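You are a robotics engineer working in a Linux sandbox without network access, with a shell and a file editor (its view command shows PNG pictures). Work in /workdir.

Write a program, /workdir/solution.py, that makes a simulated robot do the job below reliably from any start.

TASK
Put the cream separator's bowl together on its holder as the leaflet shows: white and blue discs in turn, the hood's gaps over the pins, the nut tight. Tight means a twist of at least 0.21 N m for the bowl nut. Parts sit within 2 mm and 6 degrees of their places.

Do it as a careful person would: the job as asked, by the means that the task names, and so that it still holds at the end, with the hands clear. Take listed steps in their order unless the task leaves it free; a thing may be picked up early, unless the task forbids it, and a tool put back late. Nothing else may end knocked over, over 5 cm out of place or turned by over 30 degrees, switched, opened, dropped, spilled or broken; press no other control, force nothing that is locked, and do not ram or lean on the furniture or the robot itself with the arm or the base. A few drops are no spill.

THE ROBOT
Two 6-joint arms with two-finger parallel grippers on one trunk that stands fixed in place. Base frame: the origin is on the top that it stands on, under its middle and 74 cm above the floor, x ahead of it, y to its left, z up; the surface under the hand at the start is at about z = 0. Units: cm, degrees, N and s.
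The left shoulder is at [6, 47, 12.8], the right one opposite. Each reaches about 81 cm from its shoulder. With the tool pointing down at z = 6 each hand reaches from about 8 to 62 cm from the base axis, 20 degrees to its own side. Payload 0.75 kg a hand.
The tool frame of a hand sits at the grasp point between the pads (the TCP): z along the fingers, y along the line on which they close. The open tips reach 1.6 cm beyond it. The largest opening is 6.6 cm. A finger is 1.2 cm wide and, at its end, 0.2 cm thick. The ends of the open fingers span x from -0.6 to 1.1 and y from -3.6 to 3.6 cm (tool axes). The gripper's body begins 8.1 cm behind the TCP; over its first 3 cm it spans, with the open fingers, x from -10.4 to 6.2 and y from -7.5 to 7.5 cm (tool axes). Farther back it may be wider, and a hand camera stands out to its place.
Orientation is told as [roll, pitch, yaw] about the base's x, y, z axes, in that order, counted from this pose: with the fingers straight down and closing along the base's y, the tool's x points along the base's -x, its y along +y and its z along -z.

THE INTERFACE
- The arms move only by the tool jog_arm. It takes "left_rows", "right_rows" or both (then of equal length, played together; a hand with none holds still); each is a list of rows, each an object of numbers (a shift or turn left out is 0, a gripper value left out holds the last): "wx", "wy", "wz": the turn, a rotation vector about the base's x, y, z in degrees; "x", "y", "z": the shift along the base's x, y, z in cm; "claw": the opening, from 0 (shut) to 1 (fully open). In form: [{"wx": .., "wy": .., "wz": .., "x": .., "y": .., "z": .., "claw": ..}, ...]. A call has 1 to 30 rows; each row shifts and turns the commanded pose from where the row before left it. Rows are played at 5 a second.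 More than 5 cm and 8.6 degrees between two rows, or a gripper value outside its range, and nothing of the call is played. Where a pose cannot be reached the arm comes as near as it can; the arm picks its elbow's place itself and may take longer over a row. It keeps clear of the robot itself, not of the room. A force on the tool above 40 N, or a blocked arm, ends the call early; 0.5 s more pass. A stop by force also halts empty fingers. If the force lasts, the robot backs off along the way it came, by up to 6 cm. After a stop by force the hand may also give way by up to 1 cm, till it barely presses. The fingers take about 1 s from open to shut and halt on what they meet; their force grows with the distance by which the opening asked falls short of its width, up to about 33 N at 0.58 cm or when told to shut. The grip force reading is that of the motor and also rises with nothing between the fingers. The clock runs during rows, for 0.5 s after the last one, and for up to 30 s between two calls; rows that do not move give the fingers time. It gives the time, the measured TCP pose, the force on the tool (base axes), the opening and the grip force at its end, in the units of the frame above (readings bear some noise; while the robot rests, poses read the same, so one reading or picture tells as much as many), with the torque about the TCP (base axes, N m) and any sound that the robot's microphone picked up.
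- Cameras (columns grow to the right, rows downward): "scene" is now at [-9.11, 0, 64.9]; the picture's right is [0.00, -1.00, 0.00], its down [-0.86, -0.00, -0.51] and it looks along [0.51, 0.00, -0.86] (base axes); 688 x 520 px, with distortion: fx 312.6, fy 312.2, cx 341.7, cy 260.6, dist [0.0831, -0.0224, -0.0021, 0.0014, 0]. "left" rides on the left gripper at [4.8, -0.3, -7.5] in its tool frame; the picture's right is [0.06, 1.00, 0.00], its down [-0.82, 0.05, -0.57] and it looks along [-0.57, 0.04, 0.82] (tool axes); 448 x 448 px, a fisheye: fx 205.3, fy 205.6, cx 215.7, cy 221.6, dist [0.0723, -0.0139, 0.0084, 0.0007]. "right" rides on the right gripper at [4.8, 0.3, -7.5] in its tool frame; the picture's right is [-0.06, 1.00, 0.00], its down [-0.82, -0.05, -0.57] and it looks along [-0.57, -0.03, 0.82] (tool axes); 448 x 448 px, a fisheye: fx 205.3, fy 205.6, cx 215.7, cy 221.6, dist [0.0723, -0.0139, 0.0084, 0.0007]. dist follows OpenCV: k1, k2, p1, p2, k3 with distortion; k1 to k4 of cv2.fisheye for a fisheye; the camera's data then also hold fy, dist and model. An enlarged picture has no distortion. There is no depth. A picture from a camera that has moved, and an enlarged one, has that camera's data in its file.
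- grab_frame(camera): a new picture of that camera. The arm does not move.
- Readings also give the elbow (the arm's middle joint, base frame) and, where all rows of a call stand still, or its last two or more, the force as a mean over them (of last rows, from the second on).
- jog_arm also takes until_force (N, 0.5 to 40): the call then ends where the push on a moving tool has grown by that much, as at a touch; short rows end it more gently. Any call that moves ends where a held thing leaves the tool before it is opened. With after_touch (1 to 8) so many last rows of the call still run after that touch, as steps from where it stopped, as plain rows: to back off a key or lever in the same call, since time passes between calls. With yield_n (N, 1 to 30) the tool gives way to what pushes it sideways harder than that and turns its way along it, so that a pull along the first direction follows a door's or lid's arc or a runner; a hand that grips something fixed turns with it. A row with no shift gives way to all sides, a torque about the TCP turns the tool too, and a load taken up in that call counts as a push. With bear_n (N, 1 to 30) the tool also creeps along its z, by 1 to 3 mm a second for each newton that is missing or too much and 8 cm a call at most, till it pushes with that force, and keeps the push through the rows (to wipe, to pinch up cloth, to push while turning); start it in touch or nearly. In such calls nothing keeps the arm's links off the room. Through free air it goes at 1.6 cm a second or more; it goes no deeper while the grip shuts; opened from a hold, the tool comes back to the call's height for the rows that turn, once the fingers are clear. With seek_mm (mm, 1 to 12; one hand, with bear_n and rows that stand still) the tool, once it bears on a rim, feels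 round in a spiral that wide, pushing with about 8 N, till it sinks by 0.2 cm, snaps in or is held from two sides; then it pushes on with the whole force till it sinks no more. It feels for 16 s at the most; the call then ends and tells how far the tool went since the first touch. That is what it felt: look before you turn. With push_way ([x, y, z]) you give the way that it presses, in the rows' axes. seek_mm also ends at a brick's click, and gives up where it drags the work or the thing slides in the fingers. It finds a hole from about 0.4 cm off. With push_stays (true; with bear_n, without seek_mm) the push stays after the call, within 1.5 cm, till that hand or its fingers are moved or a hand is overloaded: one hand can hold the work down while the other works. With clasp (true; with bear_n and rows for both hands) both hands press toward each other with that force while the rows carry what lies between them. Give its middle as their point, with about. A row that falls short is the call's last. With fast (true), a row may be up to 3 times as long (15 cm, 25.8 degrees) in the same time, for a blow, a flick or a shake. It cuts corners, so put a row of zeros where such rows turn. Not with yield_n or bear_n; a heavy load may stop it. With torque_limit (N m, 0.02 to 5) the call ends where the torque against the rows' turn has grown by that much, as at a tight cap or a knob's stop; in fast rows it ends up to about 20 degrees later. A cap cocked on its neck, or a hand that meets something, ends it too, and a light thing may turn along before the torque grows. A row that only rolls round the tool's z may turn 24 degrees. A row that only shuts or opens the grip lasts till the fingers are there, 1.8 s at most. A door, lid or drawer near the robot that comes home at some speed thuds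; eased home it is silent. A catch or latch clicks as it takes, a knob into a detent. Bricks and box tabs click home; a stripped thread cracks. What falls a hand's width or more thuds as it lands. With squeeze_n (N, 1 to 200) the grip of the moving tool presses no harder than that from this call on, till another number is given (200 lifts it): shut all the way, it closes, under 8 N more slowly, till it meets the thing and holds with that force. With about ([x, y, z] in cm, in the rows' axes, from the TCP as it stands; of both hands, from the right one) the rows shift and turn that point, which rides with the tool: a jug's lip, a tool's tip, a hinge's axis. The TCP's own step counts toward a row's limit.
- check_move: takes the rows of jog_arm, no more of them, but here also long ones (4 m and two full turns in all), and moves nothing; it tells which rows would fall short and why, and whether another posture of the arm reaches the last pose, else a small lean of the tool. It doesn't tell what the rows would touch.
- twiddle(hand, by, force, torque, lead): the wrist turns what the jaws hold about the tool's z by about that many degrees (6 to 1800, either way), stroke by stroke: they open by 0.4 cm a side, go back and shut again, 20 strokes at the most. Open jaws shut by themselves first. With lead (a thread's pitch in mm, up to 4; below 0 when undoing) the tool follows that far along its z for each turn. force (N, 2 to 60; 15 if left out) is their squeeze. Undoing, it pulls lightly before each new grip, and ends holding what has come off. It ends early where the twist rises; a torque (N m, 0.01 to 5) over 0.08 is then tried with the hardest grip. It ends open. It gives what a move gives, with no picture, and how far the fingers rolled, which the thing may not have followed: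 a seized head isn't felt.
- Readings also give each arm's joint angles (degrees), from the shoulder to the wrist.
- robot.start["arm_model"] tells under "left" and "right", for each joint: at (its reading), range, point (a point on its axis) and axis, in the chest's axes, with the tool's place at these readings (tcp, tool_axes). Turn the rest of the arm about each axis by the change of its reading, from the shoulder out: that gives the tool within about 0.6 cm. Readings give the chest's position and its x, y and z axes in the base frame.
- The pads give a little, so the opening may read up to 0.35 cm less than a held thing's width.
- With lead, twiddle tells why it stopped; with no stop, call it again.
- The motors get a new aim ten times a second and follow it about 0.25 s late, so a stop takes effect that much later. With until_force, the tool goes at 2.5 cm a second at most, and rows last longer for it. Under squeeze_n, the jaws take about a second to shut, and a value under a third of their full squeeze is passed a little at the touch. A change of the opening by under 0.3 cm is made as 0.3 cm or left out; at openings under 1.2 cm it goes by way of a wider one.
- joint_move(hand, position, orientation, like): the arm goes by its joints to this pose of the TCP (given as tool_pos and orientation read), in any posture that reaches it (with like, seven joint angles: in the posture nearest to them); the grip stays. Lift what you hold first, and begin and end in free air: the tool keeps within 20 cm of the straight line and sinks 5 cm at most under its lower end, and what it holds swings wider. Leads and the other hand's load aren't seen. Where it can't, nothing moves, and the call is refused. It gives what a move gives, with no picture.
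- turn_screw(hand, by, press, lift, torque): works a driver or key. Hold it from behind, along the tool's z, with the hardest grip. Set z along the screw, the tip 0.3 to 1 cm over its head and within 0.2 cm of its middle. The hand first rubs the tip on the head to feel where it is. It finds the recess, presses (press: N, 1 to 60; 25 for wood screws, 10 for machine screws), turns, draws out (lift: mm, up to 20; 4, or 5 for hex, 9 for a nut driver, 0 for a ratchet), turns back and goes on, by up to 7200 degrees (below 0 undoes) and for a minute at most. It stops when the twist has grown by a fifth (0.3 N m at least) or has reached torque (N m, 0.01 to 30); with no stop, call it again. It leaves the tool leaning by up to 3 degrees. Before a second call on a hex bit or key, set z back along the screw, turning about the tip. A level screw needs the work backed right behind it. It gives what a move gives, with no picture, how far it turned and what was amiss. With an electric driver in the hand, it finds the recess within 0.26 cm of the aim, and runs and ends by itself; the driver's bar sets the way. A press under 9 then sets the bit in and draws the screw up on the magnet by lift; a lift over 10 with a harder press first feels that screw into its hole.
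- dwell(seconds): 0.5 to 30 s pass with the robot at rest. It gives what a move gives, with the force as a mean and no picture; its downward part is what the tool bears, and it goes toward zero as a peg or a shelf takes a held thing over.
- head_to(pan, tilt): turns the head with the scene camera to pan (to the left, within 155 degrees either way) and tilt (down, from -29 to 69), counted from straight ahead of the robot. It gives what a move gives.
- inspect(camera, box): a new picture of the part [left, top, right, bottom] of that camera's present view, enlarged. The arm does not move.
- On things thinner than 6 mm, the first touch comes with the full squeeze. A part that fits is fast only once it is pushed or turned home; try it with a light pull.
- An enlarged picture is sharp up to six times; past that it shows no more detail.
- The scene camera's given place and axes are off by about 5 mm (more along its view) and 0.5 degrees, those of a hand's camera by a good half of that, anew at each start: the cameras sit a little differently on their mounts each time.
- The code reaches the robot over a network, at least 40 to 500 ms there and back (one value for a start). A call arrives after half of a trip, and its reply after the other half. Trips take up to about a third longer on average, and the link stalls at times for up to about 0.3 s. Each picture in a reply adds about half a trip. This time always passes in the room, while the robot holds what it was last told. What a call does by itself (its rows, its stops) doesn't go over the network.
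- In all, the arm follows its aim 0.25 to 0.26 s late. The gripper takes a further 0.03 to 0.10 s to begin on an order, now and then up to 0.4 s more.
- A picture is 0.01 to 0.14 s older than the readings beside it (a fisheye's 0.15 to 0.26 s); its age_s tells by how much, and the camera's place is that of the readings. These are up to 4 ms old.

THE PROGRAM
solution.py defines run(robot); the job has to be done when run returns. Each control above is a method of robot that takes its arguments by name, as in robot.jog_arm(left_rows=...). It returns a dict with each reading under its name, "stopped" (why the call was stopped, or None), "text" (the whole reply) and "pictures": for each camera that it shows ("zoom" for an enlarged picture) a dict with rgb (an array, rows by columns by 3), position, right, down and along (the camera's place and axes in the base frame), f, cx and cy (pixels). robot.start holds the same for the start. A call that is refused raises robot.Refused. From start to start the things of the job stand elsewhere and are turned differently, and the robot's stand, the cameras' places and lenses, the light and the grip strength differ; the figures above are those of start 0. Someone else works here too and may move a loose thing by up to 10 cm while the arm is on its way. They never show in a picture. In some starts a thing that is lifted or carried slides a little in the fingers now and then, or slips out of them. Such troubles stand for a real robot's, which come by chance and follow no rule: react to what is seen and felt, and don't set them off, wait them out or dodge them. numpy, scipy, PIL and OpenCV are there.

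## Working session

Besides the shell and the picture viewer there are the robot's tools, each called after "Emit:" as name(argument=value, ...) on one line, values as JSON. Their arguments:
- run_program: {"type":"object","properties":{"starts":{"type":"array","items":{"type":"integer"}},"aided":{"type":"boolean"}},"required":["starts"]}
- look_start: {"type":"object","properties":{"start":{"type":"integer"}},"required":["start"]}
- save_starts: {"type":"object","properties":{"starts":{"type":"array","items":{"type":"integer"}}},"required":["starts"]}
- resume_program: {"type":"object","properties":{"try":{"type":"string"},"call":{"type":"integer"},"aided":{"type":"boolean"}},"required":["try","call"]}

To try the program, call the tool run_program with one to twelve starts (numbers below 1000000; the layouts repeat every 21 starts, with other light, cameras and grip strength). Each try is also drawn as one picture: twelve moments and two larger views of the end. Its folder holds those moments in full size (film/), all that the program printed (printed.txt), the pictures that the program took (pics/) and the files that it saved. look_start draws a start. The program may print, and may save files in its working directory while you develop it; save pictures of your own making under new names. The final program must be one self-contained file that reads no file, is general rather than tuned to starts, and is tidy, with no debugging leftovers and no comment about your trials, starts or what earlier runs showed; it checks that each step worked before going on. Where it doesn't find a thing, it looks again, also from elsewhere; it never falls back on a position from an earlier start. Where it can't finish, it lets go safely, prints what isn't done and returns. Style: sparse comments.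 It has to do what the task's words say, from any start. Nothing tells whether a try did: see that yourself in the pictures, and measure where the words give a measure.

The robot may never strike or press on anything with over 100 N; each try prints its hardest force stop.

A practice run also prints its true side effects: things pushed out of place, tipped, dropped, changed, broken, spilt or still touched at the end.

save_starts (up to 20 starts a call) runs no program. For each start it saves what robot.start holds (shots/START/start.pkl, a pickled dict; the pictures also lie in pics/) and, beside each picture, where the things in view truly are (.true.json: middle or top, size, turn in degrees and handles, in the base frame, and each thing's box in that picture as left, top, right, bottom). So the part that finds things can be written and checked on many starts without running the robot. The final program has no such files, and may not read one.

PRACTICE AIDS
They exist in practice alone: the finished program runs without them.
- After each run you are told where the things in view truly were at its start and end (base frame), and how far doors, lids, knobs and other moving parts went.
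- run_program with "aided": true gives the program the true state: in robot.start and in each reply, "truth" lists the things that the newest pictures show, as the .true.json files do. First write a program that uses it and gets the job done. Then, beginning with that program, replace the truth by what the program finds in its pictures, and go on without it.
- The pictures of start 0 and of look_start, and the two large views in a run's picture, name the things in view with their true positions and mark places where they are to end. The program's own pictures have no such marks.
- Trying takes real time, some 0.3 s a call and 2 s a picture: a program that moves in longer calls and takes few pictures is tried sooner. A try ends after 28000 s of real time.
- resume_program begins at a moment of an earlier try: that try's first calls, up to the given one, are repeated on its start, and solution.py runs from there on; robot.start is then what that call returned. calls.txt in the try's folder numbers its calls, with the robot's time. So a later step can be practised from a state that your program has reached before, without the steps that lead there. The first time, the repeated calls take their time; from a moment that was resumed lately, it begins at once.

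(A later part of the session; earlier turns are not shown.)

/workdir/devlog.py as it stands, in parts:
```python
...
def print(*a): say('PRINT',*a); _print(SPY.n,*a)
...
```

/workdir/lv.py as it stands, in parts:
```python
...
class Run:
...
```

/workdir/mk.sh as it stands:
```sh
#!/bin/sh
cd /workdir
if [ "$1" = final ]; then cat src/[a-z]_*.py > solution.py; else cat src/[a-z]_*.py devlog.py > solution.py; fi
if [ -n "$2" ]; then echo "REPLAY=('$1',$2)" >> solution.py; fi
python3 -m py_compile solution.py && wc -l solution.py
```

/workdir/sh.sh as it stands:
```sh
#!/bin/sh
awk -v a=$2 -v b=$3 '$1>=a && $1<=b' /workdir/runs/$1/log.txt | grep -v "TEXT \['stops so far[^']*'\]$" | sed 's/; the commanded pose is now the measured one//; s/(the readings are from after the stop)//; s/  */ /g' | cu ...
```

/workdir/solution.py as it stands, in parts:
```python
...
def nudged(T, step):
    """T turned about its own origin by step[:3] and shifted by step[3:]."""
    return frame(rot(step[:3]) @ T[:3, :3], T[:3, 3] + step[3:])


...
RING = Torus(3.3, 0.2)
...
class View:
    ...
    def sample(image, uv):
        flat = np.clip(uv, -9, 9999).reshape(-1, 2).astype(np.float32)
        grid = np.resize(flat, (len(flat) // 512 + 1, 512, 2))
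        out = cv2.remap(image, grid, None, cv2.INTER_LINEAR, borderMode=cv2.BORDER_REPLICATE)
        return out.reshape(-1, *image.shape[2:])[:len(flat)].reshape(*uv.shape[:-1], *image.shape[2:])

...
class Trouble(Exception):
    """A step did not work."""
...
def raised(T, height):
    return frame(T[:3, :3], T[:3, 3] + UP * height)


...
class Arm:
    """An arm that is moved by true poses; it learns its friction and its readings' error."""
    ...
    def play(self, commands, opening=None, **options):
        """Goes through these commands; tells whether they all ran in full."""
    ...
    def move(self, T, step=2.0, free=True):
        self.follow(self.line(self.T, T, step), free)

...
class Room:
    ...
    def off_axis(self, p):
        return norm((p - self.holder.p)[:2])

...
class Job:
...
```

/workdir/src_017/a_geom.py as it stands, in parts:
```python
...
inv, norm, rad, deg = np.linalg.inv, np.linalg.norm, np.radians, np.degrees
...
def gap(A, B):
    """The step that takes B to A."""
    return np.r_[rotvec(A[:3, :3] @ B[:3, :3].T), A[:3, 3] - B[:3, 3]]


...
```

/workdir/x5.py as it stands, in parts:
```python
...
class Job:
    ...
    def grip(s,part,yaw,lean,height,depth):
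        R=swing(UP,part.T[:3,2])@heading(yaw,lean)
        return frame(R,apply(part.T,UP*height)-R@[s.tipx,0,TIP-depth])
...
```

```bash
cd /workdir && grep -H "PRINT Setback" runs/016_*/log.txt | grep -v "ring\b.*seat" | sed 's/runs.016_start//; s/.log.txt//' | cut -c1-110 | awk -F: '{c[$1]++; if(c[$1]<=4) print}'; cat > t29.py <<'EOF'
# in-hand slides: change of the held pose between consecutive fits
from lv import *
import glob
for d in sorted(glob.glob(f'runs/{sys.argv[1]}_*')):
    R=Run(d.split('/')[1]); last=None; o=[]
    for n in sorted(R.fits):
        H=[b for f in R.fits[n] for b in f['bodies'] if b[2]]
        if not H: last=None; continue
        name,T=H[-1][:2]
        if last and last[0]==name:
            g=gap(T,last[1]); a=deg(np.arccos(min(1,T[:3,2]@last[1][:3,2])))
            if a>3.5 or norm(g[3:])>.4: o.append(f'{n}:{name} {a:.0f}deg {g[3:].round(1)}')
        last=name,T
    print(d[-2:],' | '.join(o))
EOF
python3 t29.py 016; python3 t29.py 017
```

```text
21:89 204s PRINT Setback: the ring is not where it was seen
21:109 232s PRINT Setback: the ring lies out of reach
21:111 245s PRINT Setback: the ring lies out of reach
21:113 248s PRINT Setback: the ring lies out of reach
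24:476 663s PRINT Setback: the fingers do not come round the nut
25:335 488s PRINT Setback: the white disc is not where it was seen
25:359 519s PRINT Setback: the white disc does not show in the fingers
25:364 524s PRINT Setback: the white disc does not show in the fingers
25:382 545s PRINT Setback: the white disc is not in its seat
28:98 175s PRINT Setback: the ring lies out of reach
28:100 177s PRINT Setback: the ring lies out of reach
28:102 180s PRINT Setback: the ring lies out of reach
28:104 182s PRINT Setback: the ring lies out of reach
30:98 188s PRINT Setback: the ring is not where it was seen
30:110 203s PRINT Setback: the ring lies out of reach
30:112 213s PRINT Setback: the ring lies out of reach
30:114 215s PRINT Setback: the ring lies out of reach
31:41 85s PRINT Setback: the left arm was stopped: stopped in row 3 (left hand): the held thing left the tool;
31:46 90s PRINT Setback: the base is not in its seat
32:42 80s PRINT Setback: the left arm was stopped: stopped in row 5 (left hand): the held thing left the tool;
32:47 83s PRINT Setback: the base is not in its seat
32:102 157s PRINT Setback: the right arm was stopped: stopped in row 2 (right hand): the force on the tool pas
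32:124 172s PRINT Setback: the right arm was stopped: stopped in row 3 (right hand): the force on the tool pas
37:63 126s PRINT Setback: the base does not come over the bowl's middle
37:67 135s PRINT Setback: the left arm fell short of its aim
37:71 140s PRINT Setback: the left arm fell short of its aim
37:83 161s PRINT Setback: the base is not in its seat
38:67 124s PRINT Setback: the right arm was stopped: stopped in row 3 (right hand): the force on the tool pass
38:572 764s PRINT Setback: the hood does not go down to its seat
38:651 849s PRINT Setback: the bowl does not look as it should
38:685 881s PRINT Setback: the nut is not in its seat
21 
23 
24 379:white disc 5deg [-0.   0.1  0. ]
25 186:blue disc 3deg [0.1 0.  0.4] | 321:blue disc 10deg [ 0.1 -0.1 -0.5]
28 
30 
31 40:base 3deg [ 0.3  0.5 -1.2] | 360:white disc 4deg [-0. -0.  0.]
32 
36 41:base 0deg [ 0.2 -0.   0.5] | 95:ring 0deg [ 0.2 -0.   0.5] | 420:hood 1deg [ 0.3 -0.   0.5]
37 38:base 2deg [ 0.2 -0.   1.2] | 54:base 4deg [ 0.2  0.1 -0.3] | 59:base 8deg [-1.1 -0.2  0.1] | 65:base 20deg [-3.3  0.2 -0.7] | 69:base 14deg [-1.4 -0.2 -0.5] | 73:base 15deg [-1.7 -0.  -1.2] | 112:base 4deg [ 0.4 -0.  -0. ] | 129:base 9deg [ 0.8  0.1 -0.4]
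38 320:blue disc 5deg [-0. -0.  0.]
39 243:white disc 4deg [ 0.  -0.  -0.1]
25 40:base 7deg [-0.  -0.   1.9] | 93:ring 4deg [ 0.  -0.  -0.1] | 373:blue disc 4deg [-0.  -0.  -0.3]
32 
37 52:base 5deg [ 0.4  0.1 -0.2] | 61:base 4deg [ 0.3  0.  -0.2]
38 
42 
44 183:white disc 4deg [-0.   0.   0.1]
45 
49 
51 
52 42:base 5deg [-0.1 -0.  -0.1]
56 
57 
```

```bash
cd /workdir && export OMP_NUM_THREADS=1 && cat > faults.py <<'EOF'

# ---- development only: practice faults, to exercise the recovery
import random
FAULT={}
def plan():
    if not FAULT:
        r=random.Random(str(SPY.start['left_tool_pos'])+str(SPY.start['pictures']['left']['f'])); FAULT['r']=r
        a=r.uniform(0,6.28); FAULT['ring']=r.choice(RING_OFF)*np.array([np.cos(a),np.sin(a),0]) if RING_OFF else None
        FAULT['drops']=dict(r.sample(DROPS,NDROPS)); print('faults',FAULT['ring'],FAULT['drops'])
    return FAULT
_follow=Arm.follow
def follow(s,way,free=True,opening=None):
    F=plan(); h=s.held
    if h:
        h.moves=getattr(h,'moves',0)+1
        if F['drops'].get(h.kind.name)==h.moves:
            del F['drops'][h.kind.name]
            _follow(s,way[:int(len(way)*F['r'].uniform(.3,.8))+1],False)
            s.play([s.command]*2,3.5 if h.shape is RING else min(6.6,s.opening+1.5)); s.play([s.command]*3); s.play([s.command]*2,h.grip.shut)
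            raise Trouble(f'FAULT dropped {h.kind.name} at {(s.T@h.T)[:3,3]}')
    _follow(s,way,free,opening)
Arm.follow=follow
_let_go=Job.let_go
def let_go(s,arm):
    F=plan()
    if arm.held.shape is RING and F['ring'] is not None and s.room.off_axis(arm.T[:3,3])<3 and arm.T[2,3]<7:
        d=F['ring']; F['ring']=None; T=raised(arm.T,1 if norm(d)>.35 else .2); arm.move(T); arm.move(nudged(T,np.r_[0,0,0,d]))
    _let_go(s,arm)
Job.let_go=let_go
EOF
./mk.sh && cat faults.py >> solution.py && cat >> solution.py <<'EOF'
RING_OFF=[.25,.3,.5,.8,1.3]; NDROPS=3
DROPS=[('white disc',1),('blue disc',1),('top disc',1),('cone',1),('hood',1),('nut',1),('ring',1),('base',1)]
EOF
python3 -m py_compile solution.py; rm -rf src_018; cp -r src src_018
```

```text
1811 solution.py
```

Emit:
run_program(starts=[37,38,45,49,52,56,57,43,47,48], aided=true)

```text
start 37: the program ran to its end; ended at 1084 s after 684 calls; force stops 0; side effects: none; picture: runs/018_start37/film.png
truly, at the start (base frame, cm): bowl base middle [31.2, 36.3, 5.3], turned -116.0 degrees; sealing ring middle [19.0, -56.5, 1.5], turned -68.0 degrees; distributor cone middle [38.2, 9.9, 2.9], turned -82.0 degrees; white disc middle [15.3, 3.0, 3.0], turned -96.0 degrees; blue disc middle [22.4, -42.2, 3.0], turned -93.0 degrees; white disc middle [24.5, 2.1, 3.0], turned -96.0 degrees; blue disc middle [16.3, 12.2, 3.0], turned -96.0 degrees; white disc middle [22.8, -33.0, 3.0], turned -93.0 degrees; blue disc middle [32.4, -24.3, 3.0], turned -93.0 degrees; white disc middle [23.2, -23.8, 3.0], turned -93.0 degrees; blue disc middle [17.2, 21.3, 3.0], turned -96.0 degrees; white disc middle [25.4, 11.2, 3.0], turned -96.0 degrees; red top disc middle [32.0, -33.5, 3.7], turned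 -93.0 degrees; bowl hood middle [31.5, -48.3, 4.5], turned -94.0 degrees; bowl nut middle [44.5, -35.8, 0.7], turned -89.0 degrees; drying board middle [20.8, 11.7, 2.3], turned -96.0 degrees
truly, at the end (base frame, cm): bowl base middle [21.5, -10.0, 6.7], turned -93.0 degrees; sealing ring middle [21.5, -9.9, 3.4], turned 34.0 degrees; distributor cone middle [21.5, -9.9, 6.4], turned -94.0 degrees; white disc middle [21.5, -9.9, 5.2], turned -114.0 degrees; blue disc middle [21.5, -9.9, 7.0], turned -60.0 degrees; white disc middle [21.5, -9.8, 4.6], turned -52.0 degrees; blue disc middle [21.5, -9.9, 4.9], turned -102.0 degrees; white disc middle [21.5, -9.8, 7.3], turned -67.0 degrees; blue disc middle [21.5, -9.9, 6.3], turned -65.0 degrees; white disc middle [21.5, -9.8, 6.6], turned -88.0 degrees; blue disc middle [21.5, -9.9, 5.6], turned -71.0 degrees; white disc middle [21.6, -9.8, 5.9], turned -82.0 degrees; red top disc middle [21.5, -9.9, 8.4], turned -56.0 degrees; bowl hood middle [21.6, -9.9, 7.2], turned -94.0 degrees; bowl nut middle [21.5, -10.0, 11.4], turned -43.0 degrees; ring rest middle [19.0, -56.4, 0.7], turned -68.0 degrees
0 faults [ 0.09 -0.49  0.  ] {'top disc': 1, 'cone': 1, 'hood': 1}
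122 Setback: FAULT dropped cone at [38.09  9.73  2.68]
128 Setback: the cone is not in its seat
426 Setback: FAULT dropped top disc at [ 31.9  -33.82   5.55]
431 Setback: the top disc is not in its seat
471 Setback: FAULT dropped hood at [ 31.14 -47.71   2.25]
477 Setback: the hood is not in its seat
end: 684 calls 1084s cpu 71

start 38: the program ran to its end; ended at 1160 s after 802 calls; force stops 0; side effects: none; picture: runs/018_start38/film.png
truly, at the start (base frame, cm): bowl base middle [30.0, 48.9, 5.3], turned 35.0 degrees; sealing ring middle [25.0, -47.7, 1.5], turned -115.0 degrees; distributor cone middle [44.5, 35.2, 3.6], turned -160.0 degrees; white disc middle [31.6, 12.6, 3.0], turned -99.0 degrees; blue disc middle [24.8, -30.4, 3.0], turned -91.0 degrees; white disc middle [40.7, 11.3, 3.0], turned -99.0 degrees; blue disc middle [33.0, 21.7, 3.0], turned -99.0 degrees; white disc middle [25.0, -21.2, 3.0], turned -91.0 degrees; blue disc middle [34.4, -12.1, 3.0], turned -91.0 degrees; white disc middle [25.2, -12.0, 3.0], turned -91.0 degrees; blue disc middle [34.3, 30.8, 3.0], turned -99.0 degrees; white disc middle [42.1, 20.4, 3.0], turned -99.0 degrees; red top disc middle [34.2, -21.3, 3.7], turned -91.0 degrees; bowl hood middle [50.0, -32.2, 3.6], turned 33.0 degrees; bowl nut middle [36.9, -41.6, 0.7], turned 68.0 degrees; drying board middle [29.6, -21.3, 2.3], turned -91.0 degrees
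truly, at the end (base frame, cm): bowl base middle [26.5, 0.0, 6.7], turned -93.0 degrees; bowl hood middle [26.5, 0.1, 7.2], turned 86.0 degrees; bowl nut middle [26.5, 0.0, 11.4], turned 62.0 degrees; ring rest middle [25.2, -47.4, 0.7], turned -115.0 degrees; bowl rest middle [26.5, 43.0, 1.0], turned -90.0 degrees; drying board middle [29.6, -21.2, 2.3], turned -91.0 degrees; drying board middle [37.5, 21.0, 2.3], turned -99.0 degrees
0 faults [-0.16 -0.47  0.  ] {'base': 1, 'nut': 1, 'white disc': 1}
37 Setback: FAULT dropped base at [29.1  49.16  2.31]
170 Setback: FAULT dropped white disc at [31.07 12.97  4.87]
176 Setback: the white disc is not in its seat
539 Setback: the hood is not in its seat
615 Setback: FAULT dropped nut at [ 36.88 -41.63   2.75]
621 Setback: the nut is not in its seat
end: 802 calls 1160s cpu 84

start 45: the program ran to its end; ended at 1017 s after 683 calls; force stops 0; side effects: none; picture: runs/018_start45/film.png
truly, at the start (base frame, cm): bowl base middle [24.0, 53.7, 5.3], turned -178.0 degrees; sealing ring middle [19.8, -39.4, 1.5], turned -118.0 degrees; distributor cone middle [41.1, 41.2, 3.4], turned 152.0 degrees; white disc middle [25.9, 17.7, 3.0], turned -100.0 degrees; blue disc middle [23.8, -24.8, 3.0], turned -93.0 degrees; white disc middle [34.9, 16.2, 3.0], turned -100.0 degrees; blue disc middle [27.4, 26.8, 3.0], turned -100.0 degrees; white disc middle [24.3, -15.6, 3.0], turned -93.0 degrees; blue disc middle [33.9, -6.8, 3.0], turned -93.0 degrees; white disc middle [24.7, -6.4, 3.0], turned -93.0 degrees; blue disc middle [29.0, 35.9, 3.0], turned -100.0 degrees; white disc middle [36.5, 25.2, 3.0], turned -100.0 degrees; red top disc middle [33.4, -16.0, 3.7], turned -93.0 degrees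; bowl hood middle [37.8, -27.9, 4.3], turned -79.0 degrees; bowl nut middle [47.3, -36.3, 0.7], turned -22.0 degrees; bowl rest middle [26.7, 47.5, 1.0], turned -88.0 degrees
truly, at the end (base frame, cm): bowl base middle [26.5, 5.0, 6.7], turned 87.0 degrees; bowl hood middle [26.5, 5.0, 7.2], turned -94.0 degrees; bowl nut middle [26.5, 5.0, 11.4], turned -38.0 degrees; bowl rest middle [26.7, 47.5, 1.0], turned -88.0 degrees; ring rest middle [19.8, -39.2, 0.7], turned -118.0 degrees; drying board middle [31.9, 26.0, 2.3], turned -100.0 degrees
0 faults [-0.41  0.29  0.  ] {'ring': 1, 'nut': 1, 'base': 1}
34 Setback: FAULT dropped base at [24.11 54.36  3.99]
72 Setback: FAULT dropped ring at [ 19.11 -39.36   2.53]
78 Setback: the ring is not in its seat
495 Setback: FAULT dropped nut at [ 46.68 -35.99   3.24]
501 Setback: the nut is not in its seat
end: 683 calls 1017s cpu 69

start 49: the program ran to its end; ended at 969 s after 673 calls; force stops 0; side effects: none; picture: runs/018_start49/film.png
truly, at the start (base frame, cm): bowl base middle [21.9, 47.4, 5.5], turned -24.0 degrees; sealing ring middle [27.9, -47.7, 1.5], turned -95.0 degrees; distributor cone middle [43.3, 28.4, 2.9], turned -30.0 degrees; white disc middle [18.2, 14.6, 3.0], turned -95.0 degrees; blue disc middle [25.5, -31.9, 3.0], turned -90.0 degrees; white disc middle [27.3, 13.8, 3.0], turned -95.0 degrees; blue disc middle [19.0, 23.7, 3.0], turned -95.0 degrees; white disc middle [25.5, -22.7, 3.0], turned -90.0 degrees; blue disc middle [34.8, -13.6, 3.0], turned -90.0 degrees; white disc middle [25.6, -13.5, 3.0], turned -90.0 degrees; blue disc middle [19.8, 32.9, 3.0], turned -95.0 degrees; white disc middle [28.1, 22.9, 3.0], turned -95.0 degrees; red top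 disc middle [34.7, -22.8, 3.7], turned -90.0 degrees; bowl hood middle [49.8, -41.4, 3.6], turned -100.0 degrees; bowl nut middle [48.2, -11.8, 0.7], turned -93.0 degrees; ring rest middle [27.9, -47.7, 0.7], turned -95.0 degrees
truly, at the end (base frame, cm): bowl base middle [26.5, 0.0, 6.7], turned -92.0 degrees; sealing ring middle [26.4, 0.0, 3.4], turned -32.0 degrees; distributor cone middle [26.5, 0.0, 6.4], turned -72.0 degrees; white disc middle [26.5, 0.0, 5.2], turned -94.0 degrees; blue disc middle [26.5, 0.1, 7.0], turned -68.0 degrees; white disc middle [26.5, 0.0, 4.6], turned -117.0 degrees; blue disc middle [26.5, 0.1, 4.9], turned -103.0 degrees; white disc middle [26.5, 0.1, 7.3], turned -79.0 degrees; blue disc middle [26.5, 0.0, 6.3], turned -68.0 degrees; white disc middle [26.5, 0.1, 6.6], turned -88.0 degrees; blue disc middle [26.5, 0.1, 5.6], turned -137.0 degrees; white disc middle [26.5, 0.0, 5.9], turned -115.0 degrees; red top disc middle [26.5, 0.0, 8.4], turned -69.0 degrees; bowl hood middle [26.5, 0.0, 7.2], turned -93.0 degrees; bowl nut middle [26.5, 0.0, 11.4], turned -162.0 degrees; bowl rest middle [28.1, 45.2, 1.0], turned -63.0 degrees
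0 faults [-0.2   0.15  0.  ] {'blue disc': 1, 'hood': 1, 'ring': 1}
79 Setback: FAULT dropped ring at [ 26.52 -47.93   4.87]
85 Setback: the ring is not in its seat
187 Setback: FAULT dropped blue disc at [19.47 22.08  4.07]
202 Setback: the blue disc is not in its seat
453 Setback: FAULT dropped hood at [ 48.83 -42.07   3.14]
458 Setback: the hood is not in its seat
end: 673 calls 969s cpu 70

start 52: the program ran to its end; ended at 1163 s after 785 calls; force stops 0; side effects: none; picture: runs/018_start52/film.png
truly, at the start (base frame, cm): bowl base middle [17.4, 55.6, 5.3], turned -113.0 degrees; sealing ring middle [39.1, -37.5, 1.5], turned -111.0 degrees; distributor cone middle [36.7, 43.5, 3.4], turned -144.0 degrees; white disc middle [28.4, 17.0, 3.0], turned -84.0 degrees; blue disc middle [25.8, -25.7, 3.0], turned -90.0 degrees; white disc middle [37.6, 18.0, 3.0], turned -84.0 degrees; blue disc middle [27.4, 26.1, 3.0], turned -84.0 degrees; white disc middle [25.8, -16.5, 3.0], turned -90.0 degrees; blue disc middle [34.9, -7.3, 3.0], turned -90.0 degrees; white disc middle [25.7, -7.3, 3.0], turned -90.0 degrees; blue disc middle [26.4, 35.3, 3.0], turned -84.0 degrees; white disc middle [36.5, 27.2, 3.0], turned -84.0 degrees; red top disc middle [35.0, -16.5, 3.7], turned -90.0 degrees; bowl hood middle [46.5, -18.5, 3.6], turned -61.0 degrees; bowl nut middle [14.8, -33.0, 0.7], turned 153.0 degrees; ring rest middle [39.1, -37.5, 0.7], turned -111.0 degrees
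truly, at the end (base frame, cm): bowl base middle [26.5, 5.0, 6.7], turned 87.0 degrees; bowl hood middle [26.6, 5.0, 7.2], turned -94.0 degrees; bowl nut middle [26.5, 5.0, 11.4], turned -102.0 degrees; bowl rest middle [26.5, 48.0, 1.0], turned -90.0 degrees; ring rest middle [38.9, -37.4, 0.7], turned -112.0 degrees; drying board middle [32.0, 26.6, 2.3], turned -84.0 degrees
0 faults [-0.22  0.13  0.  ] {'cone': 1, 'top disc': 1, 'base': 1}
38 Setback: FAULT dropped base at [17.03 55.48  2.29]
44 Setback: the base is not in its seat
80 Setback: the base is not in its seat
167 Setback: FAULT dropped cone at [36.44 43.18  4.14]
173 Setback: the cone is not in its seat
437 Setback: FAULT dropped top disc at [ 35.18 -16.42   5.64]
442 Setback: the top disc is not in its seat
517 Setback: the nut is not where it was seen
543 Setback: the nut is not where it was seen
end: 785 calls 1163s cpu 90

start 56: the program ran to its end; ended at 1120 s after 699 calls; force stops 0; side effects: none; picture: runs/018_start56/film.png
truly, at the start (base frame, cm): bowl base middle [38.6, 44.5, 5.3], turned 162.0 degrees; sealing ring middle [21.6, -48.1, 1.5], turned -96.0 degrees; distributor cone middle [43.1, 25.6, 2.9], turned -11.0 degrees; white disc middle [25.3, 7.5, 3.0], turned -80.0 degrees; blue disc middle [23.8, -35.1, 3.0], turned -97.0 degrees; white disc middle [34.3, 9.0, 3.0], turned -80.0 degrees; blue disc middle [23.7, 16.6, 3.0], turned -80.0 degrees; white disc middle [24.9, -25.9, 3.0], turned -97.0 degrees; blue disc middle [35.1, -17.9, 3.0], turned -97.0 degrees; white disc middle [26.0, -16.8, 3.0], turned -97.0 degrees; blue disc middle [22.2, 25.6, 3.0], turned -80.0 degrees; white disc middle [32.8, 18.1, 3.0], turned -80.0 degrees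; red top disc middle [34.0, -27.0, 3.7], turned -97.0 degrees; bowl hood middle [47.1, -37.1, 3.6], turned -142.0 degrees; bowl nut middle [37.2, -46.8, 0.7], turned 94.0 degrees; drying board middle [28.3, 17.3, 2.3], turned -80.0 degrees
truly, at the end (base frame, cm): bowl base middle [26.5, -5.0, 6.7], turned 87.0 degrees; sealing ring middle [26.4, -4.9, 3.4], turned -26.0 degrees; distributor cone middle [26.5, -5.0, 6.4], turned -51.0 degrees; white disc middle [26.5, -5.0, 4.6], turned -102.0 degrees; blue disc middle [26.5, -5.0, 7.0], turned -61.0 degrees; white disc middle [26.5, -4.9, 5.2], turned -100.0 degrees; blue disc middle [26.6, -4.9, 4.9], turned -101.0 degrees; white disc middle [26.6, -5.0, 7.3], turned -82.0 degrees; blue disc middle [26.5, -5.0, 6.3], turned -71.0 degrees; white disc middle [26.6, -4.9, 6.6], turned -90.0 degrees; blue disc middle [26.6, -4.9, 5.6], turned -111.0 degrees; white disc middle [26.6, -4.9, 5.9], turned -98.0 degrees; red top disc middle [26.5, -5.0, 8.4], turned -74.0 degrees; bowl hood middle [26.6, -5.1, 7.2], turned -93.0 degrees; bowl nut middle [26.5, -5.0, 11.4], turned -167.0 degrees; ring rest middle [21.6, -48.1, 0.7], turned -96.0 degrees
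0 faults [ 0.27 -0.42  0.  ] {'white disc': 1, 'base': 1, 'hood': 1}
40 Setback: FAULT dropped base at [47.89 47.19  1.32]
160 Setback: FAULT dropped white disc at [25.27  7.48  5.65]
166 Setback: the white disc is not in its seat
430 Setback: FAULT dropped hood at [ 47.1  -37.07   3.17]
435 Setback: the hood is not in its seat
end: 699 calls 1120s cpu 70

start 57: the program ran to its end; ended at 2209 s after 1088 calls; force stops 0; side effects: none; picture: runs/018_start57/film.png
truly, at the start (base frame, cm): bowl base middle [25.7, 58.7, 5.3], turned 32.0 degrees; sealing ring middle [13.0, -32.4, 1.5], turned -100.0 degrees; distributor cone middle [51.9, 30.5, 2.9], turned 74.0 degrees; white disc middle [19.5, 17.6, 3.0], turned -94.0 degrees; blue disc middle [26.0, -26.9, 3.0], turned -90.0 degrees; white disc middle [28.7, 17.0, 3.0], turned -94.0 degrees; blue disc middle [20.2, 26.7, 3.0], turned -94.0 degrees; white disc middle [26.0, -17.7, 3.0], turned -90.0 degrees; blue disc middle [35.2, -8.5, 3.0], turned -90.0 degrees; white disc middle [26.0, -8.5, 3.0], turned -90.0 degrees; blue disc middle [20.8, 35.9, 3.0], turned -94.0 degrees; white disc middle [29.3, 26.1, 3.0], turned -94.0 degrees; red top disc middle [35.2, -17.7, 3.7], turned -90.0 degrees; bowl hood middle [43.6, -33.5, 3.6], turned 26.0 degrees; bowl nut middle [15.7, -19.7, 0.7], turned 69.0 degrees; bowl rest middle [26.5, 48.0, 1.0], turned -90.0 degrees
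truly, at the end (base frame, cm): bowl base middle [26.6, 5.1, 6.7], turned -90.0 degrees; bowl hood middle [26.6, 5.1, 7.2], turned 90.0 degrees; bowl nut middle [15.7, -19.7, 0.7], turned 69.0 degrees; bowl rest middle [26.5, 48.0, 1.0], turned -90.0 degrees; ring rest middle [12.9, -32.4, 0.7], turned -100.0 degrees; drying board middle [24.7, 26.4, 2.3], turned -94.0 degrees; drying board middle [30.6, -17.7, 2.3], turned -90.0 degrees
0 faults [0.04 0.25 0.  ] {'hood': 1, 'cone': 1, 'top disc': 1}
111 Setback: FAULT dropped cone at [57.76 32.23  3.54]
117 Setback: the cone is not in its seat
406 Setback: FAULT dropped top disc at [ 35.02 -17.82   3.41]
412 Setback: the top disc is not in its seat
450 Setback: FAULT dropped hood at [ 43.06 -33.42   2.61]
455 Setback: the hood is not in its seat
499 Setback: the nut is not where it was seen
515 Setback: the nut is not where it was seen
573 Setback: the nut is not where it was seen
633 Setback: the nut is not where it was seen
688 Setback: the nut lies out of reach
746 Setback: the nut is not where it was seen
801 Setback: the nut lies out of reach
856 Setback: the nut lies out of reach
911 Setback: the nut lies out of reach
971 Setback: the nut is not where it was seen
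1031 Setback: the nut is not where it was seen
1086 Setback: no nut is to be seen
1086 Not done: nut (no nut is to be seen)
end: 1088 calls 2209s cpu 164

start 43: the program ran to its end; ended at 1221 s after 634 calls; force stops 0; side effects: none; picture: runs/018_start43/film.png
truly, at the start (base frame, cm): bowl base middle [30.9, 38.5, 5.3], turned -97.0 degrees; sealing ring middle [22.6, -56.6, 1.5], turned -117.0 degrees; distributor cone middle [34.4, -7.6, 2.9], turned 27.0 degrees; white disc middle [28.8, 4.7, 3.0], turned -91.0 degrees; blue disc middle [21.3, -40.5, 3.0], turned -82.0 degrees; white disc middle [38.0, 4.6, 3.0], turned -91.0 degrees; blue disc middle [28.9, 13.9, 3.0], turned -91.0 degrees; white disc middle [20.0, -31.4, 3.0], turned -82.0 degrees; blue disc middle [27.8, -21.0, 3.0], turned -82.0 degrees; white disc middle [18.7, -22.3, 3.0], turned -82.0 degrees; blue disc middle [29.0, 23.1, 3.0], turned -91.0 degrees; white disc middle [38.1, 13.8, 3.0], turned -91.0 degrees; red top disc middle [29.1, -30.1, 3.7], turned -82.0 degrees; bowl hood middle [37.5, -55.8, 3.6], turned 73.0 degrees; bowl nut middle [46.2, -43.9, 0.7], turned -29.0 degrees; drying board middle [33.5, 13.9, 2.3], turned -91.0 degrees
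truly, at the end (base frame, cm): bowl base middle [21.5, -10.0, 6.7], turned -93.0 degrees; sealing ring middle [21.6, -10.0, 3.4], turned -20.0 degrees; distributor cone middle [21.5, -10.0, 6.4], turned 44.0 degrees; white disc middle [21.5, -10.0, 5.9], turned -86.0 degrees; blue disc middle [21.5, -10.0, 5.6], turned -34.0 degrees; white disc middle [21.4, -10.0, 6.6], turned -99.0 degrees; blue disc middle [21.4, -10.0, 6.3], turned -121.0 degrees; white disc middle [21.5, -10.0, 5.2], turned -76.0 degrees; blue disc middle [21.5, -10.0, 4.9], turned -68.0 degrees; white disc middle [21.5, -10.0, 4.6], turned -88.0 degrees; blue disc middle [21.5, -10.1, 7.0], turned -109.0 degrees; white disc middle [21.5, -10.0, 7.3], turned -151.0 degrees; red top disc middle [21.5, -10.0, 8.4], turned -58.0 degrees; bowl hood middle [21.4, -10.0, 7.2], turned 87.0 degrees; bowl nut middle [21.5, -10.0, 11.4], turned 75.0 degrees; ring rest middle [22.5, -56.6, 0.7], turned -117.0 degrees
0 faults [-0.19  0.23  0.  ] {'base': 1, 'hood': 1, 'blue disc': 1}
34 Setback: FAULT dropped base at [31.63 38.08  2.78]
153 Setback: FAULT dropped blue disc at [ 27.16 -21.69   5.8 ]
159 Setback: the blue disc is not in its seat
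399 Setback: FAULT dropped hood at [ 36.63 -55.32   4.02]
404 Setback: the hood is not in its seat
end: 634 calls 1221s cpu 67

start 47: the program ran to its end; ended at 1331 s after 703 calls; force stops 0; side effects: none; picture: runs/018_start47/film.png
truly, at the start (base frame, cm): bowl base middle [43.0, 45.5, 5.3], turned -8.0 degrees; sealing ring middle [28.4, -52.0, 1.5], turned -88.0 degrees; distributor cone middle [2.7, 29.1, 2.9], turned 1.0 degrees; white disc middle [22.2, 7.9, 3.0], turned -101.0 degrees; blue disc middle [24.0, -36.6, 3.0], turned -76.0 degrees; white disc middle [31.2, 6.1, 3.0], turned -101.0 degrees; blue disc middle [24.0, 16.9, 3.0], turned -101.0 degrees; white disc middle [21.7, -27.7, 3.0], turned -76.0 degrees; blue disc middle [28.4, -16.5, 3.0], turned -76.0 degrees; white disc middle [19.5, -18.8, 3.0], turned -76.0 degrees; blue disc middle [25.8, 25.9, 3.0], turned -101.0 degrees; white disc middle [33.0, 15.1, 3.0], turned -101.0 degrees; red top disc middle [30.6, -25.4, 3.7], turned -76.0 degrees; bowl hood middle [45.6, -54.2, 3.6], turned 134.0 degrees; bowl nut middle [49.0, -21.5, 0.7], turned -67.0 degrees; drying board middle [28.5, 16.0, 2.3], turned -101.0 degrees
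truly, at the end (base frame, cm): bowl base middle [26.5, -5.0, 6.7], turned -93.0 degrees; sealing ring middle [26.5, -5.0, 3.4], turned -15.0 degrees; distributor cone middle [26.5, -5.0, 6.4], turned 6.0 degrees; white disc middle [26.6, -5.1, 4.6], turned -103.0 degrees; blue disc middle [26.5, -5.0, 7.0], turned -63.0 degrees; white disc middle [26.6, -5.1, 5.2], turned -105.0 degrees; blue disc middle [26.6, -5.1, 4.9], turned -103.0 degrees; white disc middle [26.5, -5.0, 7.3], turned -65.0 degrees; blue disc middle [26.5, -5.0, 6.3], turned -78.0 degrees; white disc middle [26.5, -5.0, 6.6], turned -94.0 degrees; blue disc middle [26.5, -5.1, 5.6], turned -134.0 degrees; white disc middle [26.5, -5.0, 5.9], turned -125.0 degrees; red top disc middle [26.5, -5.0, 8.4], turned -53.0 degrees; bowl hood middle [26.6, -5.1, 7.2], turned 86.0 degrees; bowl nut middle [26.5, -5.0, 11.4], turned -45.0 degrees; ring rest middle [28.2, -52.1, 0.7], turned -89.0 degrees
0 faults [-0.44 -0.67  0.  ] {'ring': 1, 'blue disc': 1, 'nut': 1}
82 Setback: FAULT dropped ring at [ 28.11 -51.58   4.95]
88 Setback: the ring is not in its seat
222 Setback: FAULT dropped blue disc at [23.14 17.39  4.27]
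228 Setback: the blue disc is not in its seat
500 Setback: the nut is not where it was seen
530 Setback: FAULT dropped nut at [ 55.17 -24.45   3.38]
536 Setback: the nut is not in its seat
end: 703 calls 1331s cpu 67

start 48: the program ran to its end; ended at 1309 s after 768 calls; force stops 1, the hardest at 50 N; side effects: none; picture: runs/018_start48/film.png
truly, at the start (base frame, cm): bowl base middle [37.6, 36.8, 5.3], turned 47.0 degrees; sealing ring middle [23.8, -54.1, 1.5], turned -96.0 degrees; distributor cone middle [36.8, 14.5, 2.9], turned -114.0 degrees; white disc middle [17.3, 2.7, 3.0], turned -84.0 degrees; blue disc middle [21.0, -41.9, 3.0], turned -90.0 degrees; white disc middle [26.5, 3.6, 3.0], turned -84.0 degrees; blue disc middle [16.3, 11.8, 3.0], turned -84.0 degrees; white disc middle [21.0, -32.7, 3.0], turned -90.0 degrees; blue disc middle [30.2, -23.5, 3.0], turned -90.0 degrees; white disc middle [21.0, -23.5, 3.0], turned -90.0 degrees; blue disc middle [15.4, 21.0, 3.0], turned -84.0 degrees; white disc middle [25.5, 12.8, 3.0], turned -84.0 degrees; red top disc middle [30.2, -32.7, 3.7], turned -90.0 degrees; bowl hood middle [43.6, -32.0, 3.6], turned 161.0 degrees; bowl nut middle [3.2, -19.0, 0.7], turned 35.0 degrees; leaflet middle [55.3, 2.4, 13.3], turned -90.0 degrees
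truly, at the end (base frame, cm): bowl base middle [21.6, -10.0, 6.7], turned -90.0 degrees; sealing ring middle [21.2, -9.9, 3.6], turned -12.0 degrees; distributor cone middle [36.8, 14.5, 2.9], turned -114.0 degrees; white disc middle [17.3, 2.7, 3.0], turned -84.0 degrees; blue disc middle [21.0, -41.9, 3.0], turned -90.0 degrees; white disc middle [26.5, 3.6, 3.0], turned -84.0 degrees; blue disc middle [16.3, 11.8, 3.0], turned -84.0 degrees; white disc middle [21.0, -32.7, 3.0], turned -90.0 degrees; blue disc middle [30.2, -23.5, 3.0], turned -90.0 degrees; white disc middle [21.0, -23.5, 3.0], turned -90.0 degrees; blue disc middle [15.4, 21.0, 3.0], turned -84.0 degrees; white disc middle [25.5, 12.8, 3.0], turned -84.0 degrees; red top disc middle [30.2, -32.7, 3.7], turned -90.0 degrees; bowl hood middle [43.6, -32.0, 3.6], turned 161.0 degrees; bowl nut middle [3.2, -19.0, 0.7], turned 35.0 degrees; bowl rest middle [21.5, 33.0, 1.0], turned -90.0 degrees
0 faults [-1.24  0.38  0.  ] {'blue disc': 1, 'base': 1, 'nut': 1}
38 Setback: FAULT dropped base at [36.35 38.13  1.02]
154 Setback: the ring is not in its seat
159 Setback: the ring is not where it was seen
215 Setback: the ring lies out of reach
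276 Setback: the ring is not where it was seen
337 Setback: the ring is not where it was seen
398 Setback: the ring is not where it was seen
454 Setback: the ring lies out of reach
516 Setback: the ring is not where it was seen
575 Setback: the ring is not where it was seen
631 Setback: the ring lies out of reach
687 Setback: the ring lies out of reach
746 Setback: the right arm was stopped: stopped in row 17 (right hand): the force on the tool passed its limit at 50 N (the readings are from after the stop); the commanded pose is now the measured one
746 Not done: ring, cone, white disc, blue disc, white disc, blue disc, white disc, blue disc, white disc, blue disc, white disc, top disc, hood, nut (the right arm was stopped: stopped in row 17 (right hand): the force on the tool passed its limit at 50 N (the readings are from after the stop); the commanded pose is now the measured one)
746 Setback: no free way for the right arm
748 Setback: no free way for the right arm
750 Setback: no free way for the right arm
752 Setback: no free way for the right arm
754 Setback: no free way for the right arm
756 Setback: no free way for the right arm
758 Setback: no free way for the right arm
760 Setback: no free way for the right arm
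762 Setback: no free way for the right arm
764 Setback: no free way for the right arm
766 Setback: no free way for the right arm
768 Setback: no free way for the right arm
768 The hands are not clear: no free way for the right arm
end: 768 calls 1309s cpu 95
```

```bash
cd /workdir; grep -m1 survey runs/018_start57/log.txt | cut -c1-250; ./sh.sh 018_start57 494 580 230 | grep -v "TEXT\|CHECK" | awk '/unreachable/{n++; if(n%8!=1) next} {print}' | head -30; echo; grep -m1 survey runs/018_start52/log.txt | cut -c1-250;  ./sh.sh 018_start52 510 575 230 | grep -v "TEXT\|CHECK" | head -24
```

```text
11 10s survey 0 [26.68  5.06  0.  ] base 0.73 [26.6 59.  -0.3] ring 0.82 [ 13.1 -31.8   1.5] cone 0.77 [52.4 30.4 -0.3] hood 0.75 [ 43.5 -33.1  -0.2] nut 0.93 [ 15.9 -19.4   0.1] 15
495 903s watch#495 seen 76 sup 0.70 jump 0.1 [ 0.02 0.14 -0.05]
496 903s seated True hood s0.85 L0.85 [26.72 5.2 3.51] y89 t0.4 true [26.6, 5.1, 7.2] err [ 0.1 0.08 -0.09] y90 t0 sup 0.9719626168224299
497 903s grip nut right twist 29 lean 20
499 910s sight 2.5 nut s0.74 L0.25 [ 15.71 -19.9 -0.03] y9 t1.3 true [15.7, -19.7, 0.7] err [ 0.01 -0.22 -0.08] y69 t0
499 910s picked 4.8 None
499 910s PRINT Setback: the nut is not where it was seen
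501 914s claw 4.8 4.8 0.1
511 925s survey 0 [26.68 5.06 0. ] nut 0.73 [ 15.9 -19.4 0.1] 1
512 925s grip nut right twist 29 lean 20
515 940s sight 2.5 nut s0.79 L0.39 [ 15.73 -19.89 -0.04] y9 t1.4 true [15.7, -19.7, 0.7] err [ 0.02 -0.2 -0.09] y69 t0
515 940s picked 4.8 None
515 940s PRINT Setback: the nut is not where it was seen
517 944s claw 4.8 4.8 0.0
527 954s survey 0 [26.68 5.06 0. ] nut 0.53 [ 15.9 -19.4 0.1] 1
535 962s survey 25 [26.68 5.06 0. ] nut 0.53 [ 15.6 -19.2 0. ] 1
543 971s survey -25 [26.68 5.06 0. ] nut 0.53 [ 15.6 -19.2 0. ] 1
571 1060s grip nut right twist 28 lean 20
573 1067s sight 2.5 nut s0.75 L0.29 [ 15.69 -19.87 -0.05] y9 t1.5 true [15.7, -19.7, 0.7] err [-0.02 -0.19 -0.1 ] y69 t0
573 1067s picked 4.8 None
573 1067s PRINT Setback: the nut is not where it was seen
575 1071s claw 4.8 4.8 0.0

11 10s survey 0 [26.4   5.27  0.  ] base 0.71 [17.5 56.4 -0.1] ring 0.91 [ 39.4 -37.1   1.3] cone 0.82 [37.  43.5  0.5] hood 0.83 [ 46.3 -18.    0.4] nut 0.93 [ 14.9 -32.7   0.1] 15
510 698s unreachable right -54 [42. 76.] [ 14.84 -32.99 1.62]
511 698s unreachable right 66 [44. 88.] [ 14.99 -33.06 1.62]
512 698s unreachable right -55 [ 44. 102.] [ 14.65 -33. 1.61]
513 698s unreachable right 67 [ 46. 112.] [ 15.09 -33.22 1.61]
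514 698s unreachable right -114 [ 50. 132.] [ 14.88 -32.9 1.62]
515 698s grip nut right twist 126 lean 20
517 707s sight 2.5 nut s0.70 L0.00 [ 14.86 -33. -0.21] y33 t1.3 true [14.8, -33.0, 0.7] err [ 0.07 -0.01 -0.26] y153 t0
517 707s picked 4.84 None
517 707s PRINT Setback: the nut is not where it was seen
519 709s claw 4.8 4.84 0.1
530 722s survey 0 [26.4 5.27 0. ] nut 0.73 [ 14.9 -32.7 0.1] 1
531 722s grip nut right twist 6 lean 10
534 730s sight 2.5 nut s0.99 L0.97 [ 14.96 -32.96 -0.28] y33 t1.0 true [14.8, -33.0, 0.7] err [ 0.16 0.03 -0.33] y153 t0
535 730s unreachable right 6 [37. 9.] [ 14.9 -33.07 1.68]
536 730s unreachable right -54 [42. 76.] [ 14.84 -32.99 1.68]
537 730s unreachable right 66 [44. 88.] [ 14.99 -33.06 1.68]
538 730s unreachable right -55 [ 44. 102.] [ 14.65 -33. 1.66]
539 730s unreachable right 67 [ 46. 112.] [ 15.1 -33.22 1.66]
540 730s unreachable right -114 [ 50. 132.] [ 14.89 -32.9 1.68]
541 730s grip nut right twist 126 lean 20
543 739s sight 2.5 nut s0.69 L0.00 [ 14.87 -32.99 -0.2 ] y33 t1.3 true [14.8, -33.0, 0.7] err [ 0.08 0.01 -0.25] y153 t0
543 739s picked 4.84 None
543 739s PRINT Setback: the nut is not where it was seen
545 741s claw 4.8 4.84 0.0
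```

```bash
cd /workdir && ./sh.sh 018_start48 80 162 200 | grep -v "TEXT\|CHECK\|watch" | head -40; for s in 37 38 45 49 52 56 57 43 47; do echo == $s; grep "ring seated" runs/018_start$s/log.txt; done
```

```text
85 158s lowered to 4.90 0: 4.97 [1.3, 0.7, 2.3]
103 177s lowered to 3.60 (0, 0, 0): 3.41 [1.1, 0.2, 4.3]
107 183s claw 4.4 4.54 0.0
110 185s ring seated False [-1.29 0.24] L 0.65 true [-1.4 0.3] 3.5
117 196s claw 5.4 5.35 0.1
118 198s claw 4.4 4.47 0.1
119 201s eased ring right
121 201s ring seated False [-1.12 0.26] L 0.73 true [-1.2 0.3] 3.5
128 212s claw 5.4 5.38 0.0
129 213s claw 4.4 4.48 0.0
130 216s eased ring right
132 216s ring seated False [-0.54 0.18] L 0.56 true [-0.6 0.2] 3.6
139 227s claw 5.4 5.37 0.1
140 228s claw 4.4 4.42 0.0
141 231s eased ring right
143 231s ring seated False [-0.3 0.11] L 0.57 true [-0.3 0.1] 3.6
150 242s claw 5.4 5.41 0.0
151 243s claw 4.4 4.48 0.1
152 246s eased ring right
154 246s ring seated False [-0.29 0.12] L 0.52 true [-0.4 0.1] 3.6
154 246s PRINT Setback: the ring is not in its seat
156 250s claw 3 2.98 0.1
157 250s grip ring right twist -87 lean 20
159 255s sight 2.5 ring s0.00 L0.00 [22.52 -9.23 2.62] y87 t3.4 true [21.2, -9.9, 3.6] err [ 1.31 0.68 -0.78] y-12 t3
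159 255s picked 4.38 None
159 255s PRINT Setback: the ring is not where it was seen
161 258s claw 4.4 4.38 0.0
== 37
91 170s ring seated False [-0.03 -0.39] L 0.33 true [ 0.  -0.4] 4.2
102 189s ring seated True [-0.02 -0.13] L 0.72 true [-0.1 -0.2] 3.5
== 38
92 160s ring seated False [-0.34 -0.27] L 0.51 true [-0.4 -0.4] 4.1
106 191s ring seated False [-0.13 -0.33] L 0.37 true [-0.2 -0.3] 4.1
119 213s ring seated False [-0.6  -0.58] L 0.47 true [-0.6 -0.4] 4.1
132 230s ring seated True [ 0.01 -0.  ] L 0.79 true [0.1 0. ] 3.4
== 45
152 207s ring seated False [-0.43  0.18] L 0.58 true [-0.4  0.2] 3.6
166 239s ring seated True [-0.12 -0.02] L 0.74 true [0. 0.] 3.4
== 49
123 189s ring seated True [-0.08  0.01] L 0.74 true [0.  0.1] 3.4
== 52
151 217s ring seated True [0.   0.04] L 0.90 true [0.  0.1] 3.4
== 56
106 190s ring seated False [ 0.31 -0.27] L 0.42 true [ 0.4 -0.4] 4.2
118 209s ring seated True [-0.14  0.06] L 0.84 true [-0.1  0. ] 3.4
== 57
91 195s ring seated True [-0.04  0.04] L 0.79 true [0. 0.] 3.4
== 43
91 192s ring seated True [-0.07  0.06] L 0.79 true [0.  0.1] 3.4
== 47
130 255s ring seated False [-0.45 -0.72] L 0.34 true [-0.5 -0.6] 4.2
141 277s ring seated True [-0.12 -0.04] L 0.83 true [0. 0.] 3.4
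```

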